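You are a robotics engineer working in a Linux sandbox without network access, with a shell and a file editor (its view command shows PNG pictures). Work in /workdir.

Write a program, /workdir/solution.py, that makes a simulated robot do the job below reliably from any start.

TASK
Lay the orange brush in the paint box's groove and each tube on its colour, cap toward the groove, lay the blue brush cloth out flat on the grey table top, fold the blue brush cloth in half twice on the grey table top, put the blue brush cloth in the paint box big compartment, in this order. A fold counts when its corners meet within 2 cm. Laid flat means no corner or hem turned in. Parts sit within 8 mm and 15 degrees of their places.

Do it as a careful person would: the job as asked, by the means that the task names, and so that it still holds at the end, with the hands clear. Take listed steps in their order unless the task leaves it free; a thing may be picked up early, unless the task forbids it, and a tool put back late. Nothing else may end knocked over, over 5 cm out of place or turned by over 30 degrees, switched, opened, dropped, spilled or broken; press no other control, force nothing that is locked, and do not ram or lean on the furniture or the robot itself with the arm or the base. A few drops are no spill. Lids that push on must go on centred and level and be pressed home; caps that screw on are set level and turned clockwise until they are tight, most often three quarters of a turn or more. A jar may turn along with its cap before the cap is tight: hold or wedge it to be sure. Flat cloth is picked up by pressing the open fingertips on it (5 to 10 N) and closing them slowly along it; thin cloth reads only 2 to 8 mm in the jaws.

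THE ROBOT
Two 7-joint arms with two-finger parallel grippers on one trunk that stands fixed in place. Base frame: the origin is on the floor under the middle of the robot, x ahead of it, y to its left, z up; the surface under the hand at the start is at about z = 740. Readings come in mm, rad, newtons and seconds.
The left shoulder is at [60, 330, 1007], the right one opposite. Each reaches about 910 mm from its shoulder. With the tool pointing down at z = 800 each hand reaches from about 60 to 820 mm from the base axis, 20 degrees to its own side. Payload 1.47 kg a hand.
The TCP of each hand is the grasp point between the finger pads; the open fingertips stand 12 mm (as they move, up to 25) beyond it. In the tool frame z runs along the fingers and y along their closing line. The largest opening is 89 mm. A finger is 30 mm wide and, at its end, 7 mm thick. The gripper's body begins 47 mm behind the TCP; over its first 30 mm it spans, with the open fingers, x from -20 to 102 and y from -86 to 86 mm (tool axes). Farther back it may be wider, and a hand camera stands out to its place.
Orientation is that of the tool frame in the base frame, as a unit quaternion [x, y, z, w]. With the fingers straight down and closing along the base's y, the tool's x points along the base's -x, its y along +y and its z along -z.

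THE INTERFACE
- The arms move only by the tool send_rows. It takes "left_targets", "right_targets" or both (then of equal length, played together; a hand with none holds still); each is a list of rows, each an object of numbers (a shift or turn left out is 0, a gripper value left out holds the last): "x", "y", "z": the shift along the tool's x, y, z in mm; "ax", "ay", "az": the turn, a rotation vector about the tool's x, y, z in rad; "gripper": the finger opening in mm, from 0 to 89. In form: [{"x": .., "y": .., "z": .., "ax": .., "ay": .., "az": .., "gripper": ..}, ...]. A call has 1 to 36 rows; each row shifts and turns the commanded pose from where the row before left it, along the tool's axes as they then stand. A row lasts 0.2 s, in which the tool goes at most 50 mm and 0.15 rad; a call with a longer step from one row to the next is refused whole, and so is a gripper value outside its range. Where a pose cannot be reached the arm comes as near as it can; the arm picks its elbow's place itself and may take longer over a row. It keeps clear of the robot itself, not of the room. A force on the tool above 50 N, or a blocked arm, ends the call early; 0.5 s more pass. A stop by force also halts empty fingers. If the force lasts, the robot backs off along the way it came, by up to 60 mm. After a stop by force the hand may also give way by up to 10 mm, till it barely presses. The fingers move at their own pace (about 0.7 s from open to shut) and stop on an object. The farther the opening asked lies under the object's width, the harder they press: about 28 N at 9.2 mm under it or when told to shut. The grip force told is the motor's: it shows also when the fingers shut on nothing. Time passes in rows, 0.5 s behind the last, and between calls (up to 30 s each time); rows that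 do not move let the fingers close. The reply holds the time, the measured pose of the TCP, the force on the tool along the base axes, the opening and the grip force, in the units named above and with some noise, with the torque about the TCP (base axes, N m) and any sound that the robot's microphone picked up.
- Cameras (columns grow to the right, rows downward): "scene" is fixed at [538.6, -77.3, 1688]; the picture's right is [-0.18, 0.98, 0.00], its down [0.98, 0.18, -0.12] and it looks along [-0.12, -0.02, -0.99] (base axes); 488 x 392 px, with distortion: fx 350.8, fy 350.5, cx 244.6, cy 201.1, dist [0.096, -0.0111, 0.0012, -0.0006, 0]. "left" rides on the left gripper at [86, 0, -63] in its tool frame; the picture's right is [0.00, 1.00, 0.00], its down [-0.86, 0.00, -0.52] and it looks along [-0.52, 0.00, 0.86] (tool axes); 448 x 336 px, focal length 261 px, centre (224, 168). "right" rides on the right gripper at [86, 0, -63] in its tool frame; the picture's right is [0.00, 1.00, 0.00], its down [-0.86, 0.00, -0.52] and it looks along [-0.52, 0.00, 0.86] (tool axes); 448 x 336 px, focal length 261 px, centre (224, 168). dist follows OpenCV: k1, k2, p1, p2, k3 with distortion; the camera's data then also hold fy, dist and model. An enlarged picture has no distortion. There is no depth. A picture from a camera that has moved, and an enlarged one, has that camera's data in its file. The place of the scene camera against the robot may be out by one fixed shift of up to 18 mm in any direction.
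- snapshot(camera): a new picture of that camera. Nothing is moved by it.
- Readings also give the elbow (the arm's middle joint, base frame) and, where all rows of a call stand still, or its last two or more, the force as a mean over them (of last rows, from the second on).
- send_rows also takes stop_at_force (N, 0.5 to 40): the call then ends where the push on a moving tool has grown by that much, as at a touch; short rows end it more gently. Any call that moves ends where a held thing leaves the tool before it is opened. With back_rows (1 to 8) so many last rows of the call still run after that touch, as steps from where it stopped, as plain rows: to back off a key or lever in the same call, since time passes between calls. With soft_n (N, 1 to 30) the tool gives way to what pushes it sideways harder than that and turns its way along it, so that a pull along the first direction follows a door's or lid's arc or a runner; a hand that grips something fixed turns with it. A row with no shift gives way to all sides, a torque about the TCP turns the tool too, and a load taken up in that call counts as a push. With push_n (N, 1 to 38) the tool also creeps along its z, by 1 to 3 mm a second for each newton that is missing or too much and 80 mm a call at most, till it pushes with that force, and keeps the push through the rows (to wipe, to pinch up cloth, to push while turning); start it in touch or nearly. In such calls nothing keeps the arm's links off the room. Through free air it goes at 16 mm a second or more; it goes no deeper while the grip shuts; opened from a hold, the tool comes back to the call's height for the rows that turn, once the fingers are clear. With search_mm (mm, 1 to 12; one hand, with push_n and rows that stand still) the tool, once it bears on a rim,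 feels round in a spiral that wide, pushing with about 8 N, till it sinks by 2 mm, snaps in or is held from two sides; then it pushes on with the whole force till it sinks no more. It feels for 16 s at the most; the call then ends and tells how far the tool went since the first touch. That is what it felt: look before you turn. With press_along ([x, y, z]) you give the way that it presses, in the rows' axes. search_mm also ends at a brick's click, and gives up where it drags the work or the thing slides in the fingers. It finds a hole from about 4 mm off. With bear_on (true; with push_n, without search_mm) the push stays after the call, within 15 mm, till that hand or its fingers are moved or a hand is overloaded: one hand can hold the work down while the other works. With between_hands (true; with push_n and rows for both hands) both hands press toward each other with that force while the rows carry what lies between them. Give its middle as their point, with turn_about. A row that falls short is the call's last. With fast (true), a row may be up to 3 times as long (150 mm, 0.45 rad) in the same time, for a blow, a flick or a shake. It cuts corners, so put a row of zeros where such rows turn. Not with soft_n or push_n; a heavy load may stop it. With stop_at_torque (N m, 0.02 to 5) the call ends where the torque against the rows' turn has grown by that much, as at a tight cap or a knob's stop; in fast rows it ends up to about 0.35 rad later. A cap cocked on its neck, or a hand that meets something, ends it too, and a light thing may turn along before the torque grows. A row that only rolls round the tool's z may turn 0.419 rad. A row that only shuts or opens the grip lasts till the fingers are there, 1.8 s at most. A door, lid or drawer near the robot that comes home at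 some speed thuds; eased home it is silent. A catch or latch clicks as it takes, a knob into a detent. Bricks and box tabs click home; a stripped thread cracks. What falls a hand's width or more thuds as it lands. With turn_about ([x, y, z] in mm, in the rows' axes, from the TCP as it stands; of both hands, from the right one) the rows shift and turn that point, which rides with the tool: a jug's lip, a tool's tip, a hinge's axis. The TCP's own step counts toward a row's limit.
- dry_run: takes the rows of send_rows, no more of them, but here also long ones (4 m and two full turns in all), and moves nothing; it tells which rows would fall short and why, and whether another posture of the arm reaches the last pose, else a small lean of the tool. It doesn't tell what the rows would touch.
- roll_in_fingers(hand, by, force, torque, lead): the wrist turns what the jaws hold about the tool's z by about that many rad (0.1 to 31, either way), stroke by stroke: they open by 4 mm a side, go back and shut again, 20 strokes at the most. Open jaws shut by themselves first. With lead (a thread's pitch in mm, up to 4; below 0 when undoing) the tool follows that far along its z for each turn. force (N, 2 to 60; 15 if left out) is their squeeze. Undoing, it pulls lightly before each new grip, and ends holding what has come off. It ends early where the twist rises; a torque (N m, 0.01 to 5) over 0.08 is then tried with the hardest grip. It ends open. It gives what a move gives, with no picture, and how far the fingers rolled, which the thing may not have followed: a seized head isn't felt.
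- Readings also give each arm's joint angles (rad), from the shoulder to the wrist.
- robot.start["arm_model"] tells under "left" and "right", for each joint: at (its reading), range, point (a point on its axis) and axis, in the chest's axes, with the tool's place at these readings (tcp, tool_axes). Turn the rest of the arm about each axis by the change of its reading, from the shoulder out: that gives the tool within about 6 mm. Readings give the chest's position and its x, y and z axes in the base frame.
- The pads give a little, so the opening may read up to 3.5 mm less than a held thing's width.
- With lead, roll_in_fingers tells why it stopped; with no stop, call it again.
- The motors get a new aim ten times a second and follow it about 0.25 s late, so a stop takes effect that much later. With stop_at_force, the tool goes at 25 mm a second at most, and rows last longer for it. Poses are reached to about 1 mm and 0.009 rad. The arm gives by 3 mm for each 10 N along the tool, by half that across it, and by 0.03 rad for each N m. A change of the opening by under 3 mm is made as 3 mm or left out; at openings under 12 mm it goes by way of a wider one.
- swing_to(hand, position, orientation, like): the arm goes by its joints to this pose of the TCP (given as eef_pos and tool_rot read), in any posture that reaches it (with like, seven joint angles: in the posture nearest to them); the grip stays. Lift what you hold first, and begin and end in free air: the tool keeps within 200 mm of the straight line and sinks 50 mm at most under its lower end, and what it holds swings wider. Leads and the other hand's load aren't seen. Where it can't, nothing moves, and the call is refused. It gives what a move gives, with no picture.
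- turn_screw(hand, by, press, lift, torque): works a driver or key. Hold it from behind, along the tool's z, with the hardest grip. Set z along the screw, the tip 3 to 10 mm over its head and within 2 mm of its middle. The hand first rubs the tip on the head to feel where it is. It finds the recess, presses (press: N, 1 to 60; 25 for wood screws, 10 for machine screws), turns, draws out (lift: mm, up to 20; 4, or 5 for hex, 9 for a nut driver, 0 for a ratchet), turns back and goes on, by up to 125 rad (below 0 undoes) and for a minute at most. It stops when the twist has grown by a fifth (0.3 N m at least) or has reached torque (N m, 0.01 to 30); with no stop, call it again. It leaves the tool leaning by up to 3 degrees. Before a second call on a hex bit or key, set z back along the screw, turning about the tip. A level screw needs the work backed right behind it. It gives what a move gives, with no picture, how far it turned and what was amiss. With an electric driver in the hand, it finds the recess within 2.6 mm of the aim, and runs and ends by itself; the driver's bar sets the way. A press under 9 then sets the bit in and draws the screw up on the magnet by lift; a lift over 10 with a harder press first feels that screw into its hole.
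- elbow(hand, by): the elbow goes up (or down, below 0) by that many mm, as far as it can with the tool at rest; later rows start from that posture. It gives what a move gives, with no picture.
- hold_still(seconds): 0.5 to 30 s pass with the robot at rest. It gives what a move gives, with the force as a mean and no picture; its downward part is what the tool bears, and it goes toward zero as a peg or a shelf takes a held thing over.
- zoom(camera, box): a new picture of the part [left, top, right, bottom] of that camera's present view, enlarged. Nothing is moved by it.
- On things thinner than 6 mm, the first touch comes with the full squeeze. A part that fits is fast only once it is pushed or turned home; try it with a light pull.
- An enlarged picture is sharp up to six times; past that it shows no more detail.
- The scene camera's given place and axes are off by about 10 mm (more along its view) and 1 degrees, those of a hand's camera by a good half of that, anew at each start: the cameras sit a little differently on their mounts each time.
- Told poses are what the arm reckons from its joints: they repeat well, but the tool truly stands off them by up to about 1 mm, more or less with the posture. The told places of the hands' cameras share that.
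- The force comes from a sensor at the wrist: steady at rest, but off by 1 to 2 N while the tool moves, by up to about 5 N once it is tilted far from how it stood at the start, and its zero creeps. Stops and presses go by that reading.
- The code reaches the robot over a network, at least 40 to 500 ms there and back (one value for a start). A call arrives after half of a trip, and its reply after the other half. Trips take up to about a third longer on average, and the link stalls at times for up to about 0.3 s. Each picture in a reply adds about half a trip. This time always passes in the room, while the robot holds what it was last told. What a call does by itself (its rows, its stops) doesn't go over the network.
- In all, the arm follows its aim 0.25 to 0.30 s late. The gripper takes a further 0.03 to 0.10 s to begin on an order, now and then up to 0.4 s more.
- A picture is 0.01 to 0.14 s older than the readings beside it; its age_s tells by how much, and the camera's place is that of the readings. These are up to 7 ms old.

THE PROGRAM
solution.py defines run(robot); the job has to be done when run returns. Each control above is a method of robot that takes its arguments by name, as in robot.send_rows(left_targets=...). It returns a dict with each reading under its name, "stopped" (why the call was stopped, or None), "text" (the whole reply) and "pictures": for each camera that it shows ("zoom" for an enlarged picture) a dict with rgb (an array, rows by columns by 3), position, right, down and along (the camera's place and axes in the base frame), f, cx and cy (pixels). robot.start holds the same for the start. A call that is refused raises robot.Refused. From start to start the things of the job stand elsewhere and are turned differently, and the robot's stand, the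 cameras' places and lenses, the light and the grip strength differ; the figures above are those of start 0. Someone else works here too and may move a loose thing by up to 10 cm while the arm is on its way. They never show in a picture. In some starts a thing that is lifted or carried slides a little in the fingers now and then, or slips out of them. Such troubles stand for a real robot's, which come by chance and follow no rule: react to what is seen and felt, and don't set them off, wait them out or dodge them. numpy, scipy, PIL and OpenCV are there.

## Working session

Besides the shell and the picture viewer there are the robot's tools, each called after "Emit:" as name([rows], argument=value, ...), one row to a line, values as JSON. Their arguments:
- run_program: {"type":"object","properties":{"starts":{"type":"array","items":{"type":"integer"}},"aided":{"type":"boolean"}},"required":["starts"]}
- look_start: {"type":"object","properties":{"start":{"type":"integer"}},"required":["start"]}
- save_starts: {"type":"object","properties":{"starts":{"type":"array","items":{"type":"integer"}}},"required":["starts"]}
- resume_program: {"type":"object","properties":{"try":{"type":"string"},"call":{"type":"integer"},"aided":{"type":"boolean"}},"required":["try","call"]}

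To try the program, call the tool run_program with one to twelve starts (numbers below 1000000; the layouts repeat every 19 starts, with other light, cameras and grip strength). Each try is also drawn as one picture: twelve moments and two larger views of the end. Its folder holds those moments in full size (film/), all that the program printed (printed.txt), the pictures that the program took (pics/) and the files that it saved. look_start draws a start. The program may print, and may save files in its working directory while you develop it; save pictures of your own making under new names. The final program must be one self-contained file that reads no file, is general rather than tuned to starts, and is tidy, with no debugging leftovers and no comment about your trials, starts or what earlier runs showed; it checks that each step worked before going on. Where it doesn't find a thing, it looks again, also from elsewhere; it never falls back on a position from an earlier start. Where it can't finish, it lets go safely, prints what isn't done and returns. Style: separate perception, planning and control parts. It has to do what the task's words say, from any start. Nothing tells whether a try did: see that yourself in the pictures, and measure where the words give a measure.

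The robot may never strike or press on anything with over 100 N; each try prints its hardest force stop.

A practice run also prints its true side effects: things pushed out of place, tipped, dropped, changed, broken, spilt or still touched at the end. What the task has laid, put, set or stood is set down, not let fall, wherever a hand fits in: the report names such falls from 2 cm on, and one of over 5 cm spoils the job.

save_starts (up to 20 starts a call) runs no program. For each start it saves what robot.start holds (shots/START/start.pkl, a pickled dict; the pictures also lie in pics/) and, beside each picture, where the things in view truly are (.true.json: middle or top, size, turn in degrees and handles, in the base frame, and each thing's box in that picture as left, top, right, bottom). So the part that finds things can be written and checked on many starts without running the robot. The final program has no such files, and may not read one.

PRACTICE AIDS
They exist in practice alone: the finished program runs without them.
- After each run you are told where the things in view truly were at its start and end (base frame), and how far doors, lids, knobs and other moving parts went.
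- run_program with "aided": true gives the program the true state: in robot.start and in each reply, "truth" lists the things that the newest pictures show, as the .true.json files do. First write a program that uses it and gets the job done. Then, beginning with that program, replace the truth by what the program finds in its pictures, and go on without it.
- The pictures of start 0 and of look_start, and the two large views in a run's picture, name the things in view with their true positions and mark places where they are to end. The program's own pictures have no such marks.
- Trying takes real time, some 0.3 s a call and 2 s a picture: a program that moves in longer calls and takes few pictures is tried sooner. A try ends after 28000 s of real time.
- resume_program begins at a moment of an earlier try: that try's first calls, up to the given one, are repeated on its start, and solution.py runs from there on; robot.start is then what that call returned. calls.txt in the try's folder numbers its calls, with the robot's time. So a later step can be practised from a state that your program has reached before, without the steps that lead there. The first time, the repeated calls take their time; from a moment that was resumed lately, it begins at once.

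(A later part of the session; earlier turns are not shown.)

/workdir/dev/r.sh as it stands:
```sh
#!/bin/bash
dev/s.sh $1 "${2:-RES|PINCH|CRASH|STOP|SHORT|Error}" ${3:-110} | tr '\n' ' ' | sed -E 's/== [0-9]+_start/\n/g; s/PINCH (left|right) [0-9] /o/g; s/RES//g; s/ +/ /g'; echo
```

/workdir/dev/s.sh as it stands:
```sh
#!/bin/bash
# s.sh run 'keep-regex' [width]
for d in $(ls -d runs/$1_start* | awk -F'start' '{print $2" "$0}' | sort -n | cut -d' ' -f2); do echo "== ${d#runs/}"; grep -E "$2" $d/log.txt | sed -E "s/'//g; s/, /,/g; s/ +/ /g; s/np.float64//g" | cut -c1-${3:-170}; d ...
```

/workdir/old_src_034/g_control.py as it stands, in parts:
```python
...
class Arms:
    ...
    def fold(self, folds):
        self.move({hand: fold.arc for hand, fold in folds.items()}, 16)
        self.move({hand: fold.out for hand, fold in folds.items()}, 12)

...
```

Emit:
run_program(starts=[0,18,3,6,7,11,13,14,15,16,4,5], aided=true)

```text
start 0: the program ran to its end; ended at 469 s after 205 calls; force stops 0; side effects: none; picture: runs/039_start0/film.png
truly, at the start (base frame, mm): white small tube middle [548.0, 146.0, 754.0], turned -90.0 degrees; yellow small tube middle [444.0, 14.0, 754.0], turned 90.0 degrees; red small tube middle [548.0, 15.0, 754.0], turned 90.0 degrees; green small tube middle [444.0, 146.0, 754.0], turned -90.0 degrees; blue small tube middle [496.0, 14.0, 754.0], turned 90.0 degrees; black small tube middle [496.0, 146.0, 754.0], turned -90.0 degrees; blue brush cloth middle [714.0, 22.0, 747.0], its own corners [[559.0, 201.0, 751.0], [513.0, -79.0, 741.0], [867.0, -151.0, 741.0], [907.0, 149.0, 741.0]], 100% lying open; grey table top top [573.0, -370.0, 740.0], turned 90.0 degrees; paint box big compartment top [512.0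, 80.0, 746.0], turned -90.0 degrees; canvas key middle [441.0, 319.0, 759.0], turned -180.0 degrees; canvas key middle [389.0, 319.0, 759.0], turned -180.0 degrees; paint box middle [438.0, 80.0, 753.0], turned -90.0 degrees; canvas key middle [493.0, 319.0, 759.0], turned -180.0 degrees; canvas key middle [337.0, 319.0, 759.0], turned -180.0 degrees; key rest middle [415.0, 355.0, 748.0], turned -90.0 degrees; canvas key middle [441.0, 399.0, 759.0], turned -180.0 degrees
truly, at the end (base frame, mm): white small tube middle [323.0, 185.0, 754.0], turned -4.0 degrees; yellow small tube middle [325.0, 141.0, 754.0], turned -5.0 degrees; red small tube middle [326.0, 99.0, 754.0], turned -3.0 degrees; green small tube middle [325.0, 57.0, 754.0], turned 1.0 degrees; blue small tube middle [324.0, 14.0, 754.0], turned 0.0 degrees; black small tube middle [325.0, -27.0, 754.0], turned 2.0 degrees; orange brush middle [398.0, 79.0, 752.0], turned -90.0 degrees; blue brush cloth middle [509.0, 74.0, 753.0], its own corners [[567.0, -12.0, 752.0], [574.0, -17.0, 747.0], [569.0, -15.0, 749.0], [565.0, -21.0, 750.0]], 26% lying open; grey table top top [573.0, -370.0, 740.0], turned 90.0 degrees; paint box big compartment top [512.0, 80.0, 746.0], turned -90.0 degrees; long stretcher bar middle [275.0, 660.0, 757.0], turned 90.0 degrees; canvas key middle [337.0, 399.0, 759.0], turned -180.0 degrees; canvas key middle [389.0, 399.0, 759.0], turned -180.0 degrees; canvas key middle [441.0, 399.0, 759.0], turned -180.0 degrees; canvas key middle [493.0, 399.0, 759.0], turned -180.0 degrees; folded t-shirt middle [385.0, -793.0, 771.0], turned -89.0 degrees

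start 18: the program ran to its end; ended at 398 s after 188 calls; force stops 0; side effects: none; picture: runs/039_start18/film.png
truly, at the start (base frame, mm): white small tube middle [548.0, 196.0, 754.0], turned -90.0 degrees; yellow small tube middle [444.0, 64.0, 754.0], turned 90.0 degrees; red small tube middle [548.0, 65.0, 754.0], turned 90.0 degrees; green small tube middle [444.0, 196.0, 754.0], turned -90.0 degrees; blue small tube middle [496.0, 64.0, 754.0], turned 90.0 degrees; black small tube middle [496.0, 196.0, 754.0], turned -90.0 degrees; blue brush cloth middle [724.0, 151.0, 747.0], its own corners [[533.0, 292.0, 759.0], [552.0, 1.0, 768.0], [908.0, 12.0, 741.0], [888.0, 314.0, 741.0]], 100% lying open; grey table top top [573.0, -320.0, 740.0], turned 90.0 degrees; paint box big compartment top [512.0, 130.0, 746.0], turned -90.0 degrees; paint box middle [438.0, 130.0, 753.0], turned -90.0 degrees; canvas key middle [441.0, 369.0, 759.0], turned -180.0 degrees; canvas key middle [389.0, 369.0, 759.0], turned -180.0 degrees; canvas key middle [493.0, 369.0, 759.0], turned -180.0 degrees; canvas key middle [337.0, 369.0, 759.0], turned -180.0 degrees; key rest middle [415.0, 405.0, 748.0], turned -90.0 degrees; canvas key middle [441.0, 449.0, 759.0], turned -180.0 degrees
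truly, at the end (base frame, mm): white small tube middle [325.0, 241.0, 754.0], turned -2.0 degrees; yellow small tube middle [323.0, 196.0, 754.0], turned -1.0 degrees; red small tube middle [325.0, 154.0, 754.0], turned 1.0 degrees; green small tube middle [325.0, 110.0, 754.0], turned 0.0 degrees; blue small tube middle [323.0, 69.0, 754.0], turned 3.0 degrees; black small tube middle [325.0, 27.0, 754.0], turned 3.0 degrees; orange brush middle [397.0, 129.0, 752.0], turned -90.0 degrees; blue brush cloth middle [518.0, 122.0, 751.0], its own corners [[594.0, 48.0, 752.0], [592.0, 39.0, 747.0], [592.0, 37.0, 749.0], [588.0, 36.0, 750.0]], 27% lying open; grey table top top [573.0, -320.0, 740.0], turned 90.0 degrees; paint box big compartment top [512.0, 131.0, 746.0], turned -90.0 degrees; canvas key middle [337.0, 449.0, 759.0], turned -180.0 degrees; canvas key middle [389.0, 449.0, 759.0], turned -180.0 degrees; canvas key middle [441.0, 449.0, 759.0], turned -180.0 degrees; long stretcher bar middle [275.0, 710.0, 757.0], turned 90.0 degrees; folded t-shirt middle [385.0, -743.0, 771.0], turned -89.0 degrees; canvas key middle [337.0, 369.0, 759.0], turned -180.0 degrees

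start 3: the program ran to its end; ended at 451 s after 194 calls; force stops 0; side effects: none; picture: runs/039_start3/film.png
truly, at the start (base frame, mm): white small tube middle [548.0, 296.0, 754.0], turned -90.0 degrees; yellow small tube middle [444.0, 164.0, 754.0], turned 90.0 degrees; red small tube middle [548.0, 164.0, 754.0], turned 90.0 degrees; green small tube middle [444.0, 296.0, 754.0], turned -90.0 degrees; blue small tube middle [496.0, 164.0, 754.0], turned 90.0 degrees; black small tube middle [496.0, 296.0, 754.0], turned -90.0 degrees; orange brush middle [589.0, 230.0, 752.0], turned -90.0 degrees; blue brush cloth middle [763.0, 214.0, 745.0], its own corners [[576.0, 348.0, 747.0], [597.0, 60.0, 741.0], [928.0, 82.0, 741.0], [923.0, 381.0, 741.0]], 99% lying open; grey table top top [573.0, -220.0, 740.0], turned 90.0 degrees; paint box big compartment top [512.0, 230.0, 746.0], turned -90.0 degrees; paint box middle [438.0, 230.0, 753.0], turned -90.0 degrees; canvas key middle [389.0, 469.0, 759.0], turned -180.0 degrees; canvas key middle [337.0, 469.0, 759.0], turned -180.0 degrees; canvas key middle [441.0, 469.0, 759.0], turned -180.0 degrees; canvas key middle [493.0, 469.0, 759.0], turned -180.0 degrees; key rest middle [415.0, 505.0, 748.0], turned -90.0 degrees
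truly, at the end (base frame, mm): white small tube middle [324.0, 336.0, 754.0], turned -3.0 degrees; yellow small tube middle [326.0, 296.0, 754.0], turned 0.0 degrees; red small tube middle [326.0, 252.0, 754.0], turned 0.0 degrees; green small tube middle [324.0, 208.0, 754.0], turned -1.0 degrees; blue small tube middle [324.0, 167.0, 754.0], turned 3.0 degrees; black small tube middle [322.0, 124.0, 754.0], turned 4.0 degrees; orange brush middle [398.0, 229.0, 752.0], turned -91.0 degrees; blue brush cloth middle [506.0, 223.0, 752.0], its own corners [[573.0, 139.0, 752.0], [573.0, 134.0, 747.0], [572.0, 136.0, 749.0], [573.0, 131.0, 750.0]], 27% lying open; grey table top top [573.0, -220.0, 740.0], turned 90.0 degrees; paint box big compartment top [512.0, 230.0, 746.0], turned -90.0 degrees; canvas key middle [337.0, 549.0, 759.0], turned 180.0 degrees; canvas key middle [389.0, 549.0, 759.0], turned 180.0 degrees; folded t-shirt middle [385.0, -643.0, 771.0], turned -89.0 degrees; canvas key middle [337.0, 469.0, 759.0], turned -180.0 degrees; canvas key middle [389.0, 469.0, 759.0], turned -180.0 degrees; canvas key middle [441.0, 549.0, 759.0], turned 180.0 degrees

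start 6: the program ran to its end; ended at 918 s after 450 calls; force stops 0; side effects: none; picture: runs/039_start6/film.png
truly, at the start (base frame, mm): white small tube middle [548.0, 246.0, 754.0], turned -90.0 degrees; yellow small tube middle [444.0, 114.0, 754.0], turned 90.0 degrees; red small tube middle [548.0, 115.0, 754.0], turned 90.0 degrees; green small tube middle [444.0, 246.0, 754.0], turned -90.0 degrees; blue small tube middle [496.0, 114.0, 754.0], turned 90.0 degrees; black small tube middle [496.0, 246.0, 754.0], turned -90.0 degrees; blue brush cloth middle [738.0, 120.0, 745.0], its own corners [[575.0, 291.0, 748.0], [542.0, 3.0, 741.0], [900.0, -44.0, 741.0], [925.0, 257.0, 741.0]], 100% lying open; grey table top top [573.0, -270.0, 740.0], turned 90.0 degrees; paint box big compartment top [512.0, 180.0, 746.0], turned -90.0 degrees; canvas key middle [441.0, 419.0, 759.0], turned -180.0 degrees; canvas key middle [389.0, 419.0, 759.0], turned -180.0 degrees; canvas key middle [493.0, 419.0, 759.0], turned -180.0 degrees; canvas key middle [337.0, 419.0, 759.0], turned -180.0 degrees; key rest middle [415.0, 455.0, 748.0], turned -90.0 degrees; canvas key middle [441.0, 499.0, 759.0], turned -180.0 degrees; canvas key middle [389.0, 499.0, 759.0], turned -180.0 degrees
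truly, at the end (base frame, mm): white small tube middle [330.0, 291.0, 754.0], turned 0.0 degrees; yellow small tube middle [326.0, 246.0, 754.0], turned -3.0 degrees; red small tube middle [327.0, 203.0, 754.0], turned -3.0 degrees; green small tube middle [325.0, 161.0, 755.0], turned 3.0 degrees; blue small tube middle [321.0, 122.0, 754.0], turned 2.0 degrees; black small tube middle [325.0, 82.0, 754.0], turned 4.0 degrees; orange brush middle [399.0, 182.0, 752.0], turned -88.0 degrees; blue brush cloth middle [810.0, 73.0, 744.0], its own corners [[655.0, 216.0, 741.0], [677.0, -83.0, 741.0], [949.0, -48.0, 728.0], [899.0, 245.0, 741.0]], 77% lying open; grey table top top [573.0, -270.0, 740.0], turned 90.0 degrees; paint box big compartment top [512.0, 183.0, 746.0], turned -91.0 degrees; folded t-shirt middle [385.0, -693.0, 771.0], turned -89.0 degrees; folded t-shirt middle [394.0, -688.0, 750.0], turned -91.0 degrees; paint box middle [439.0, 184.0, 753.0], turned -91.0 degrees; canvas key middle [389.0, 419.0, 759.0], turned -180.0 degrees; canvas key middle [337.0, 419.0, 759.0], turned -180.0 degrees; canvas key middle [441.0, 419.0, 759.0], turned -180.0 degrees

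start 7: the program ran to its end; ended at 428 s after 189 calls; force stops 0; side effects: none; picture: runs/039_start7/film.png
truly, at the start (base frame, mm): white small tube middle [548.0, 246.0, 754.0], turned -90.0 degrees; yellow small tube middle [444.0, 114.0, 754.0], turned 90.0 degrees; red small tube middle [548.0, 114.0, 754.0], turned 90.0 degrees; green small tube middle [444.0, 246.0, 754.0], turned -90.0 degrees; blue small tube middle [496.0, 114.0, 754.0], turned 90.0 degrees; black small tube middle [496.0, 246.0, 754.0], turned -90.0 degrees; orange brush middle [589.0, 180.0, 752.0], turned -90.0 degrees; blue brush cloth middle [762.0, 202.0, 745.0], its own corners [[553.0, 308.0, 766.0], [617.0, 20.0, 754.0], [949.0, 104.0, 762.0], [902.0, 383.0, 741.0]], 98% lying open; grey table top top [572.0, -270.0, 740.0], turned 90.0 degrees; paint box big compartment top [512.0, 180.0, 746.0], turned -90.0 degrees; paint box middle [438.0, 180.0, 753.0], turned -90.0 degrees; canvas key middle [389.0, 419.0, 759.0], turned -180.0 degrees; canvas key middle [441.0, 419.0, 759.0], turned -180.0 degrees; canvas key middle [337.0, 419.0, 759.0], turned -180.0 degrees; canvas key middle [493.0, 419.0, 759.0], turned -180.0 degrees; key rest middle [415.0, 455.0, 748.0], turned -90.0 degrees
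truly, at the end (base frame, mm): white small tube middle [324.0, 286.0, 754.0], turned -4.0 degrees; yellow small tube middle [323.0, 243.0, 754.0], turned 0.0 degrees; red small tube middle [323.0, 202.0, 754.0], turned 1.0 degrees; green small tube middle [325.0, 159.0, 754.0], turned 1.0 degrees; blue small tube middle [323.0, 115.0, 754.0], turned 1.0 degrees; black small tube middle [323.0, 76.0, 754.0], turned 4.0 degrees; orange brush middle [398.0, 181.0, 752.0], turned -90.0 degrees; blue brush cloth middle [513.0, 183.0, 752.0], its own corners [[590.0, 110.0, 753.0], [592.0, 101.0, 747.0], [591.0, 105.0, 749.0], [586.0, 106.0, 750.0]], 26% lying open; grey table top top [572.0, -270.0, 740.0], turned 90.0 degrees; paint box big compartment top [512.0, 180.0, 746.0], turned -90.0 degrees; canvas key middle [337.0, 499.0, 759.0], turned 180.0 degrees; canvas key middle [389.0, 499.0, 759.0], turned 180.0 degrees; folded t-shirt middle [385.0, -693.0, 771.0], turned -89.0 degrees; canvas key middle [441.0, 499.0, 759.0], turned 180.0 degrees; canvas key middle [337.0, 419.0, 759.0], turned -180.0 degrees; canvas key middle [389.0, 419.0, 759.0], turned -180.0 degrees

start 11: the program ran to its end; ended at 410 s after 197 calls; force stops 0; side effects: none; picture: runs/039_start11/film.png
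truly, at the start (base frame, mm): white small tube middle [548.0, 246.0, 754.0], turned -90.0 degrees; yellow small tube middle [444.0, 114.0, 754.0], turned 90.0 degrees; red small tube middle [548.0, 115.0, 754.0], turned 90.0 degrees; green small tube middle [444.0, 246.0, 754.0], turned -90.0 degrees; blue small tube middle [496.0, 114.0, 754.0], turned 90.0 degrees; black small tube middle [496.0, 246.0, 754.0], turned -90.0 degrees; orange brush middle [589.0, 181.0, 752.0], turned -90.0 degrees; blue brush cloth middle [758.0, 189.0, 745.0], its own corners [[555.0, 305.0, 762.0], [613.0, 12.0, 763.0], [921.0, 68.0, 741.0], [907.0, 366.0, 741.0]], 96% lying open; grey table top top [573.0, -270.0, 740.0], turned 90.0 degrees; paint box big compartment top [512.0, 180.0, 746.0], turned -90.0 degrees; long stretcher bar middle [275.0, 760.0, 757.0], turned 90.0 degrees; canvas key middle [337.0, 499.0, 759.0], turned -180.0 degrees; canvas key middle [389.0, 499.0, 759.0], turned -180.0 degrees; canvas key middle [441.0, 499.0, 759.0], turned -180.0 degrees; canvas key middle [337.0, 419.0, 759.0], turned -180.0 degrees; key rest middle [415.0, 455.0, 748.0], turned -90.0 degrees
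truly, at the end (base frame, mm): white small tube middle [326.0, 290.0, 754.0], turned -3.0 degrees; yellow small tube middle [326.0, 245.0, 754.0], turned -1.0 degrees; red small tube middle [324.0, 202.0, 754.0], turned 2.0 degrees; green small tube middle [326.0, 159.0, 754.0], turned 0.0 degrees; blue small tube middle [324.0, 120.0, 754.0], turned 4.0 degrees; black small tube middle [325.0, 75.0, 754.0], turned 4.0 degrees; orange brush middle [398.0, 180.0, 752.0], turned -90.0 degrees; blue brush cloth middle [515.0, 181.0, 752.0], its own corners [[597.0, 112.0, 753.0], [597.0, 105.0, 747.0], [597.0, 106.0, 748.0], [592.0, 105.0, 750.0]], 26% lying open; grey table top top [573.0, -270.0, 740.0], turned 90.0 degrees; paint box big compartment top [512.0, 181.0, 746.0], turned -90.0 degrees; canvas key middle [337.0, 499.0, 759.0], turned -180.0 degrees; canvas key middle [389.0, 499.0, 759.0], turned -180.0 degrees; folded t-shirt middle [385.0, -693.0, 771.0], turned -89.0 degrees; canvas key middle [441.0, 499.0, 759.0], turned -180.0 degrees; canvas key middle [337.0, 419.0, 759.0], turned -180.0 degrees; canvas key middle [389.0, 419.0, 759.0], turned -180.0 degrees

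start 13: the program ran to its end; ended at 121 s after 55 calls; force stops 0; side effects: none; picture: runs/039_start13/film.png
truly, at the start (base frame, mm): white small tube middle [548.0, 246.0, 754.0], turned -90.0 degrees; yellow small tube middle [444.0, 114.0, 754.0], turned 90.0 degrees; red small tube middle [548.0, 114.0, 754.0], turned 90.0 degrees; green small tube middle [444.0, 246.0, 754.0], turned -90.0 degrees; blue small tube middle [496.0, 114.0, 754.0], turned 90.0 degrees; black small tube middle [496.0, 246.0, 754.0], turned -90.0 degrees; blue brush cloth middle [715.0, 198.0, 747.0], its own corners [[534.0, 343.0, 739.0], [535.0, 58.0, 749.0], [889.0, 47.0, 741.0], [892.0, 349.0, 741.0]], 100% lying open; grey table top top [573.0, -270.0, 740.0], turned 90.0 degrees; paint box big compartment top [512.0, 180.0, 746.0], turned -90.0 degrees; paint box middle [438.0, 180.0, 753.0], turned -90.0 degrees; canvas key middle [389.0, 419.0, 759.0], turned -180.0 degrees; canvas key middle [337.0, 419.0, 759.0], turned -180.0 degrees; canvas key middle [441.0, 419.0, 759.0], turned -180.0 degrees; canvas key middle [493.0, 419.0, 759.0], turned -180.0 degrees; key rest middle [415.0, 455.0, 748.0], turned -90.0 degrees; canvas key middle [389.0, 499.0, 759.0], turned 180.0 degrees
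truly, at the end (base frame, mm): white small tube middle [548.0, 246.0, 754.0], turned -90.0 degrees; yellow small tube middle [444.0, 114.0, 754.0], turned 90.0 degrees; red small tube middle [548.0, 114.0, 754.0], turned 90.0 degrees; green small tube middle [444.0, 246.0, 754.0], turned -90.0 degrees; blue small tube middle [496.0, 114.0, 754.0], turned 90.0 degrees; black small tube middle [496.0, 246.0, 754.0], turned -90.0 degrees; blue brush cloth middle [715.0, 198.0, 747.0], its own corners [[534.0, 343.0, 739.0], [535.0, 58.0, 749.0], [889.0, 47.0, 741.0], [892.0, 349.0, 741.0]], 100% lying open; grey table top top [573.0, -270.0, 740.0], turned 90.0 degrees; paint box big compartment top [512.0, 180.0, 746.0], turned -90.0 degrees; paint box middle [438.0, 180.0, 753.0], turned -90.0 degrees; canvas key middle [441.0, 419.0, 759.0], turned -180.0 degrees; canvas key middle [493.0, 419.0, 759.0], turned -180.0 degrees; key rest middle [415.0, 455.0, 748.0], turned -90.0 degrees; folded t-shirt middle [385.0, -693.0, 771.0], turned -89.0 degrees; canvas key middle [389.0, 499.0, 759.0], turned 180.0 degrees; canvas key middle [337.0, 499.0, 759.0], turned 180.0 degrees

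start 14: the program ran to its end; ended at 471 s after 198 calls; force stops 0; side effects: none; picture: runs/039_start14/film.png
truly, at the start (base frame, mm): white small tube middle [548.0, 246.0, 754.0], turned -90.0 degrees; yellow small tube middle [444.0, 114.0, 754.0], turned 90.0 degrees; red small tube middle [548.0, 115.0, 754.0], turned 90.0 degrees; green small tube middle [444.0, 246.0, 754.0], turned -90.0 degrees; blue small tube middle [496.0, 114.0, 754.0], turned 90.0 degrees; black small tube middle [496.0, 246.0, 754.0], turned -90.0 degrees; blue brush cloth middle [734.0, 163.0, 746.0], its own corners [[571.0, 338.0, 769.0], [539.0, 44.0, 770.0], [892.0, -7.0, 741.0], [924.0, 294.0, 741.0]], 100% lying open; grey table top top [573.0, -270.0, 740.0], turned 90.0 degrees; paint box big compartment top [512.0, 180.0, 746.0], turned -90.0 degrees; paint box middle [438.0, 180.0, 753.0], turned -90.0 degrees; canvas key middle [389.0, 419.0, 759.0], turned -180.0 degrees; canvas key middle [441.0, 419.0, 759.0], turned -180.0 degrees; canvas key middle [337.0, 419.0, 759.0], turned -180.0 degrees; canvas key middle [493.0, 419.0, 759.0], turned -180.0 degrees; key rest middle [415.0, 455.0, 748.0], turned -90.0 degrees; canvas key middle [389.0, 499.0, 759.0], turned -180.0 degrees
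truly, at the end (base frame, mm): white small tube middle [326.0, 291.0, 754.0], turned -2.0 degrees; yellow small tube middle [323.0, 247.0, 754.0], turned 0.0 degrees; red small tube middle [325.0, 203.0, 754.0], turned -1.0 degrees; green small tube middle [325.0, 161.0, 754.0], turned 0.0 degrees; blue small tube middle [324.0, 118.0, 754.0], turned 3.0 degrees; black small tube middle [325.0, 76.0, 754.0], turned 4.0 degrees; orange brush middle [397.0, 178.0, 752.0], turned -90.0 degrees; blue brush cloth middle [514.0, 181.0, 752.0], its own corners [[590.0, 105.0, 752.0], [593.0, 107.0, 747.0], [592.0, 108.0, 749.0], [591.0, 98.0, 750.0]], 26% lying open; grey table top top [573.0, -270.0, 740.0], turned 90.0 degrees; paint box big compartment top [512.0, 181.0, 746.0], turned -90.0 degrees; canvas key middle [337.0, 499.0, 759.0], turned -180.0 degrees; canvas key middle [389.0, 499.0, 759.0], turned -180.0 degrees; canvas key middle [441.0, 499.0, 759.0], turned -180.0 degrees; folded t-shirt middle [385.0, -693.0, 771.0], turned -89.0 degrees; canvas key middle [337.0, 419.0, 759.0], turned -180.0 degrees; canvas key middle [389.0, 419.0, 759.0], turned -180.0 degrees

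start 15: the program ran to its end; ended at 147 s after 62 calls; force stops 0; side effects: none; picture: runs/039_start15/film.png
truly, at the start (base frame, mm): white small tube middle [548.0, 246.0, 754.0], turned -90.0 degrees; yellow small tube middle [444.0, 114.0, 754.0], turned 90.0 degrees; red small tube middle [548.0, 114.0, 754.0], turned 90.0 degrees; green small tube middle [444.0, 246.0, 754.0], turned -90.0 degrees; blue small tube middle [496.0, 114.0, 754.0], turned 90.0 degrees; black small tube middle [496.0, 246.0, 754.0], turned -90.0 degrees; orange brush middle [589.0, 180.0, 752.0], turned -90.0 degrees; blue brush cloth middle [751.0, 107.0, 744.0], its own corners [[572.0, 260.0, 750.0], [567.0, -32.0, 741.0], [931.0, -40.0, 741.0], [923.0, 263.0, 741.0]], 100% lying open; grey table top top [572.0, -270.0, 740.0], turned 90.0 degrees; paint box big compartment top [512.0, 180.0, 746.0], turned -90.0 degrees; paint box middle [438.0, 180.0, 753.0], turned -90.0 degrees; canvas key middle [441.0, 419.0, 759.0], turned -180.0 degrees; canvas key middle [493.0, 419.0, 759.0], turned -180.0 degrees; canvas key middle [389.0, 419.0, 759.0], turned -180.0 degrees; key rest middle [415.0, 455.0, 748.0], turned -90.0 degrees; canvas key middle [441.0, 499.0, 759.0], turned 180.0 degrees
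truly, at the end (base frame, mm): white small tube middle [548.0, 246.0, 754.0], turned -90.0 degrees; yellow small tube middle [444.0, 114.0, 754.0], turned 90.0 degrees; red small tube middle [548.0, 114.0, 754.0], turned 90.0 degrees; green small tube middle [444.0, 246.0, 754.0], turned -90.0 degrees; blue small tube middle [496.0, 114.0, 754.0], turned 90.0 degrees; black small tube middle [496.0, 246.0, 754.0], turned -90.0 degrees; orange brush middle [589.0, 180.0, 752.0], turned -90.0 degrees; blue brush cloth middle [751.0, 107.0, 744.0], its own corners [[572.0, 260.0, 750.0], [567.0, -32.0, 741.0], [931.0, -40.0, 741.0], [923.0, 263.0, 741.0]], 100% lying open; grey table top top [572.0, -270.0, 740.0], turned 90.0 degrees; paint box big compartment top [512.0, 180.0, 746.0], turned -90.0 degrees; paint box middle [438.0, 180.0, 753.0], turned -90.0 degrees; canvas key middle [337.0, 419.0, 759.0], turned -180.0 degrees; canvas key middle [389.0, 419.0, 759.0], turned -180.0 degrees; canvas key middle [441.0, 419.0, 759.0], turned -180.0 degrees; canvas key middle [493.0, 419.0, 759.0], turned -180.0 degrees; key rest middle [415.0, 455.0, 748.0], turned -90.0 degrees

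start 16: the program ran to its end; ended at 428 s after 190 calls; force stops 0; side effects: none; picture: runs/039_start16/film.png
truly, at the start (base frame, mm): white small tube middle [548.0, 296.0, 754.0], turned -90.0 degrees; yellow small tube middle [444.0, 164.0, 754.0], turned 90.0 degrees; red small tube middle [548.0, 165.0, 754.0], turned 90.0 degrees; green small tube middle [444.0, 296.0, 754.0], turned -90.0 degrees; blue small tube middle [496.0, 164.0, 754.0], turned 90.0 degrees; black small tube middle [496.0, 296.0, 754.0], turned -90.0 degrees; orange brush middle [589.0, 231.0, 752.0], turned -90.0 degrees; blue brush cloth middle [749.0, 227.0, 745.0], its own corners [[552.0, 357.0, 766.0], [586.0, 65.0, 754.0], [941.0, 98.0, 741.0], [904.0, 398.0, 741.0]], 100% lying open; grey table top top [573.0, -220.0, 740.0], turned 90.0 degrees; paint box big compartment top [512.0, 230.0, 746.0], turned -90.0 degrees; canvas key middle [493.0, 469.0, 759.0], turned -180.0 degrees; canvas key middle [441.0, 469.0, 759.0], turned -180.0 degrees; canvas key middle [389.0, 469.0, 759.0], turned -180.0 degrees; canvas key middle [493.0, 549.0, 759.0], turned -180.0 degrees; canvas key middle [441.0, 549.0, 759.0], turned -180.0 degrees; key rest middle [415.0, 505.0, 748.0], turned -90.0 degrees
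truly, at the end (base frame, mm): white small tube middle [324.0, 335.0, 754.0], turned -5.0 degrees; yellow small tube middle [323.0, 291.0, 754.0], turned -5.0 degrees; red small tube middle [324.0, 247.0, 754.0], turned -4.0 degrees; green small tube middle [325.0, 210.0, 754.0], turned 1.0 degrees; blue small tube middle [325.0, 166.0, 754.0], turned 4.0 degrees; black small tube middle [324.0, 124.0, 754.0], turned 4.0 degrees; orange brush middle [397.0, 228.0, 752.0], turned -90.0 degrees; blue brush cloth middle [518.0, 236.0, 752.0], its own corners [[602.0, 170.0, 753.0], [604.0, 161.0, 747.0], [603.0, 163.0, 749.0], [597.0, 167.0, 750.0]], 26% lying open; grey table top top [573.0, -220.0, 740.0], turned 90.0 degrees; paint box big compartment top [512.0, 230.0, 746.0], turned -90.0 degrees; canvas key middle [337.0, 549.0, 759.0], turned -180.0 degrees; canvas key middle [389.0, 549.0, 759.0], turned -180.0 degrees; folded t-shirt middle [385.0, -643.0, 771.0], turned -89.0 degrees; canvas key middle [337.0, 469.0, 759.0], turned -180.0 degrees; canvas key middle [389.0, 469.0, 759.0], turned -180.0 degrees; canvas key middle [441.0, 549.0, 759.0], turned -180.0 degrees

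start 4: the program ran to its end; ended at 434 s after 199 calls; force stops 0; side effects: none; picture: runs/039_start4/film.png
truly, at the start (base frame, mm): white small tube middle [548.0, 246.0, 754.0], turned -90.0 degrees; yellow small tube middle [444.0, 114.0, 754.0], turned 90.0 degrees; red small tube middle [548.0, 115.0, 754.0], turned 90.0 degrees; green small tube middle [444.0, 246.0, 754.0], turned -90.0 degrees; blue small tube middle [496.0, 114.0, 754.0], turned 90.0 degrees; black small tube middle [496.0, 246.0, 754.0], turned -90.0 degrees; blue brush cloth middle [736.0, 174.0, 746.0], its own corners [[571.0, 346.0, 761.0], [543.0, 53.0, 766.0], [896.0, 6.0, 741.0], [926.0, 307.0, 741.0]], 100% lying open; grey table top top [573.0, -270.0, 740.0], turned 90.0 degrees; paint box big compartment top [512.0, 180.0, 746.0], turned -90.0 degrees; canvas key middle [493.0, 419.0, 759.0], turned -180.0 degrees; canvas key middle [441.0, 419.0, 759.0], turned -180.0 degrees; paint box middle [438.0, 180.0, 753.0], turned -90.0 degrees; canvas key middle [493.0, 499.0, 759.0], turned -180.0 degrees; key rest middle [415.0, 455.0, 748.0], turned -90.0 degrees; canvas key middle [441.0, 499.0, 759.0], turned -180.0 degrees; canvas key middle [337.0, 419.0, 759.0], turned -180.0 degrees
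truly, at the end (base frame, mm): white small tube middle [325.0, 289.0, 754.0], turned -1.0 degrees; yellow small tube middle [325.0, 246.0, 754.0], turned 0.0 degrees; red small tube middle [324.0, 202.0, 754.0], turned 1.0 degrees; green small tube middle [325.0, 159.0, 754.0], turned -1.0 degrees; blue small tube middle [323.0, 117.0, 754.0], turned 4.0 degrees; black small tube middle [326.0, 75.0, 754.0], turned 5.0 degrees; orange brush middle [397.0, 180.0, 752.0], turned -90.0 degrees; blue brush cloth middle [517.0, 162.0, 751.0], its own corners [[596.0, 80.0, 752.0], [585.0, 76.0, 747.0], [585.0, 76.0, 749.0], [585.0, 74.0, 750.0]], 27% lying open; grey table top top [573.0, -270.0, 740.0], turned 90.0 degrees; paint box big compartment top [512.0, 180.0, 746.0], turned -90.0 degrees; canvas key middle [337.0, 499.0, 759.0], turned -180.0 degrees; canvas key middle [389.0, 499.0, 759.0], turned -180.0 degrees; folded t-shirt middle [385.0, -693.0, 771.0], turned -89.0 degrees; canvas key middle [441.0, 499.0, 759.0], turned -180.0 degrees; canvas key middle [337.0, 419.0, 759.0], turned -180.0 degrees; canvas key middle [389.0, 419.0, 759.0], turned -180.0 degrees

start 5: the program ran to its end; ended at 399 s after 189 calls; force stops 0; side effects: none; picture: runs/039_start5/film.png
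truly, at the start (base frame, mm): white small tube middle [548.0, 246.0, 754.0], turned -90.0 degrees; yellow small tube middle [444.0, 114.0, 754.0], turned 90.0 degrees; red small tube middle [548.0, 114.0, 754.0], turned 90.0 degrees; green small tube middle [444.0, 246.0, 754.0], turned -90.0 degrees; blue small tube middle [496.0, 114.0, 754.0], turned 90.0 degrees; black small tube middle [496.0, 246.0, 754.0], turned -90.0 degrees; orange brush middle [589.0, 180.0, 752.0], turned -90.0 degrees; blue brush cloth middle [746.0, 185.0, 745.0], its own corners [[542.0, 306.0, 762.0], [589.0, 16.0, 757.0], [943.0, 65.0, 741.0], [894.0, 364.0, 741.0]], 100% lying open; grey table top top [572.0, -270.0, 740.0], turned 90.0 degrees; paint box big compartment top [512.0, 180.0, 746.0], turned -90.0 degrees; canvas key middle [389.0, 419.0, 759.0], turned -180.0 degrees; paint box middle [438.0, 180.0, 753.0], turned -90.0 degrees; canvas key middle [337.0, 419.0, 759.0], turned -180.0 degrees; canvas key middle [441.0, 419.0, 759.0], turned -180.0 degrees; canvas key middle [493.0, 419.0, 759.0], turned -180.0 degrees; key rest middle [415.0, 455.0, 748.0], turned -90.0 degrees
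truly, at the end (base frame, mm): white small tube middle [324.0, 284.0, 754.0], turned -5.0 degrees; yellow small tube middle [324.0, 241.0, 754.0], turned -3.0 degrees; red small tube middle [325.0, 199.0, 754.0], turned -2.0 degrees; green small tube middle [325.0, 158.0, 754.0], turned 0.0 degrees; blue small tube middle [324.0, 116.0, 754.0], turned 3.0 degrees; black small tube middle [325.0, 74.0, 754.0], turned 4.0 degrees; orange brush middle [397.0, 178.0, 752.0], turned -91.0 degrees; blue brush cloth middle [519.0, 185.0, 751.0], its own corners [[600.0, 116.0, 752.0], [605.0, 109.0, 747.0], [604.0, 110.0, 749.0], [597.0, 111.0, 750.0]], 26% lying open; grey table top top [572.0, -270.0, 740.0], turned 90.0 degrees; paint box big compartment top [512.0, 180.0, 746.0], turned -90.0 degrees; canvas key middle [337.0, 499.0, 759.0], turned 180.0 degrees; canvas key middle [389.0, 499.0, 759.0], turned 180.0 degrees; canvas key middle [441.0, 499.0, 759.0], turned 180.0 degrees; folded t-shirt middle [385.0, -693.0, 771.0], turned -89.0 degrees; canvas key middle [337.0, 419.0, 759.0], turned -180.0 degrees; canvas key middle [389.0, 419.0, 759.0], turned -180.0 degrees
```

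```bash
cd /workdir && cat > dev/both.sh <<'EOF'
#!/bin/bash
python dev/cv.py $1 'right_see_cloth-fold[2_][-a]*' -1 6 110 100 1.0; cp v/a.png v/b.png; python dev/cv.py $1 'left_see_cloth-put*' -1 6 120 140 1.4; python -c "
import cv2,numpy as np
a,b=cv2.imread('v/b.png'),cv2.imread('v/a.png'); cv2.imwrite('v/a.png',np.vstack([a,cv2.resize(b,(a.shape[1],b.shape[0]))]))"
EOF
chmod +x dev/both.sh; dev/r.sh 039 'RES|PINCH|CRASH|Error|Unfin|not flat|limit|blocked'; grep -c SHORT runs/039_start*/log.txt | sed 's/runs.039_start//; s/.log.txt//' | tr '\n' ' '; dev/both.sh 039
```

```text
0 o2.4 o2.8 o11.2 f2 {} 2,-3,2 -1,-10,3 5,-1,5 max 11 len [152,186,161,184] top 766.0 0.28 o4.0 box {} -5,2,2 -9,-4,3 -7,5,5 max 10 len [146,180,159,171] top 789.0 0.26 in [[-56,79],[-114,-56],[60,-106],[112,44]] 
3 o2.3 o2.7 o6.8 f2 {} 2,0,2 3,-5,3 8,2,6 max 10 len [154,187,158,183] top 765.0 0.27 o4.6 box {} -1,2,2 0,-3,3 0,5,5 max 8 len [150,180,158,182] top 782.0 0.27 in [[-71,84],[-113,-60],[62,-101],[108,51]] 
4 o2.4 o2.4 o6.0 f2 {} 2,0,2 0,-3,3 6,5,6 max 10 len [151,188,155,182] top 770.0 0.26 o12.7 box {swing: 40} 0,0,2 0,-2,3 11,4,5 max 13 len [154,191,155,174] top 782.0 0.27 in [[-60,72],[-101,-76],[86,-111],[111,42]] 
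5 o2.3 o2.3 o11.2 f2 {} 2,2,1 -3,-6,2 2,2,5 max 10 len [152,184,158,183] top 771.0 0.27 o4.0 box {swing: 40} -1,1,2 -8,2,3 -5,7,5 max 10 len [151,181,154,185] top 776.0 0.26 in [[-78,78],[-86,-73],[94,-71],[107,82]] 
6 CRASH Traceback (most recent call last): raise Unfinished("not at its place: " + ",".join(wrong)) <run_path>.Unfinished: not at its place: black,blue 
7 o2.3 o2.3 o7.3 f2 {} 2,3,1 1,-2,3 5,6,6 max 10 len [152,185,152,182] top 771.0 0.26 o4.4 box {} -1,4,2 -6,5,3 -2,9,6 max 11 len [148,179,155,182] top 791.0 0.26 in [[-75,77],[-99,-69],[80,-81],[107,72]] 
11 o2.5 o2.5 o6.1 f2 {} 2,1,1 -1,-1,3 5,7,7 max 11 len [151,185,154,182] top 772.0 0.26 o4.0 box {} 0,1,1 -5,0,3 0,7,6 max 9 len [149,181,155,180] top 794.0 0.26 in [[-72,72],[-94,-76],[87,-75],[108,78]] 
13 CRASH Traceback (most recent call last): raise Unfinished("the paint box is not plain to see") <run_path>.Unfinished: the paint box is not plain to see 
14 o2.3 o2.3 o6.1 f2 {} 2,1,2 1,-10,3 6,-4,6 max 11 len [147,185,159,182] top 768.0 0.27 o4.1 box {twist: 0.25} -1,1,2 -2,-9,3 -3,-2,5 max 10 len [142,180,159,174] top 788.0 0.26 in [[-67,72],[-98,-67],[80,-86],[107,71]] 
15 CRASH Traceback (most recent call last): raise Unfinished("the paint box is not plain to see") <run_path>.Unfinished: the paint box is not plain to see 
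16 o2.4 o2.4 o6.9 f2 {} 1,0,2 0,-2,3 7,4,6 max 10 len [151,188,154,184] top 769.0 0.27 o4.1 box {up: 45} -1,2,2 -7,6,3 -2,9,6 max 11 len [146,181,156,183] top 780.0 0.26 in [[-79,74],[-87,-72],[93,-70],[104,85]] 
18 o2.4 o2.4 o5.9 f2 {} 4,-1,2 0,-3,3 5,5,7 max 10 len [152,186,157,184] top 773.0 0.27 o13.6 box {} 0,-2,2 -4,-3,3 2,9,5 max 14 len [147,184,157,180] top 777.0 0.27 in [[-71,73],[-99,-72],[83,-97],[109,58]] 
0:0 11:0 13:0 14:0 15:0 16:0 18:0 3:0 4:0 5:0 6:0 7:0 
```

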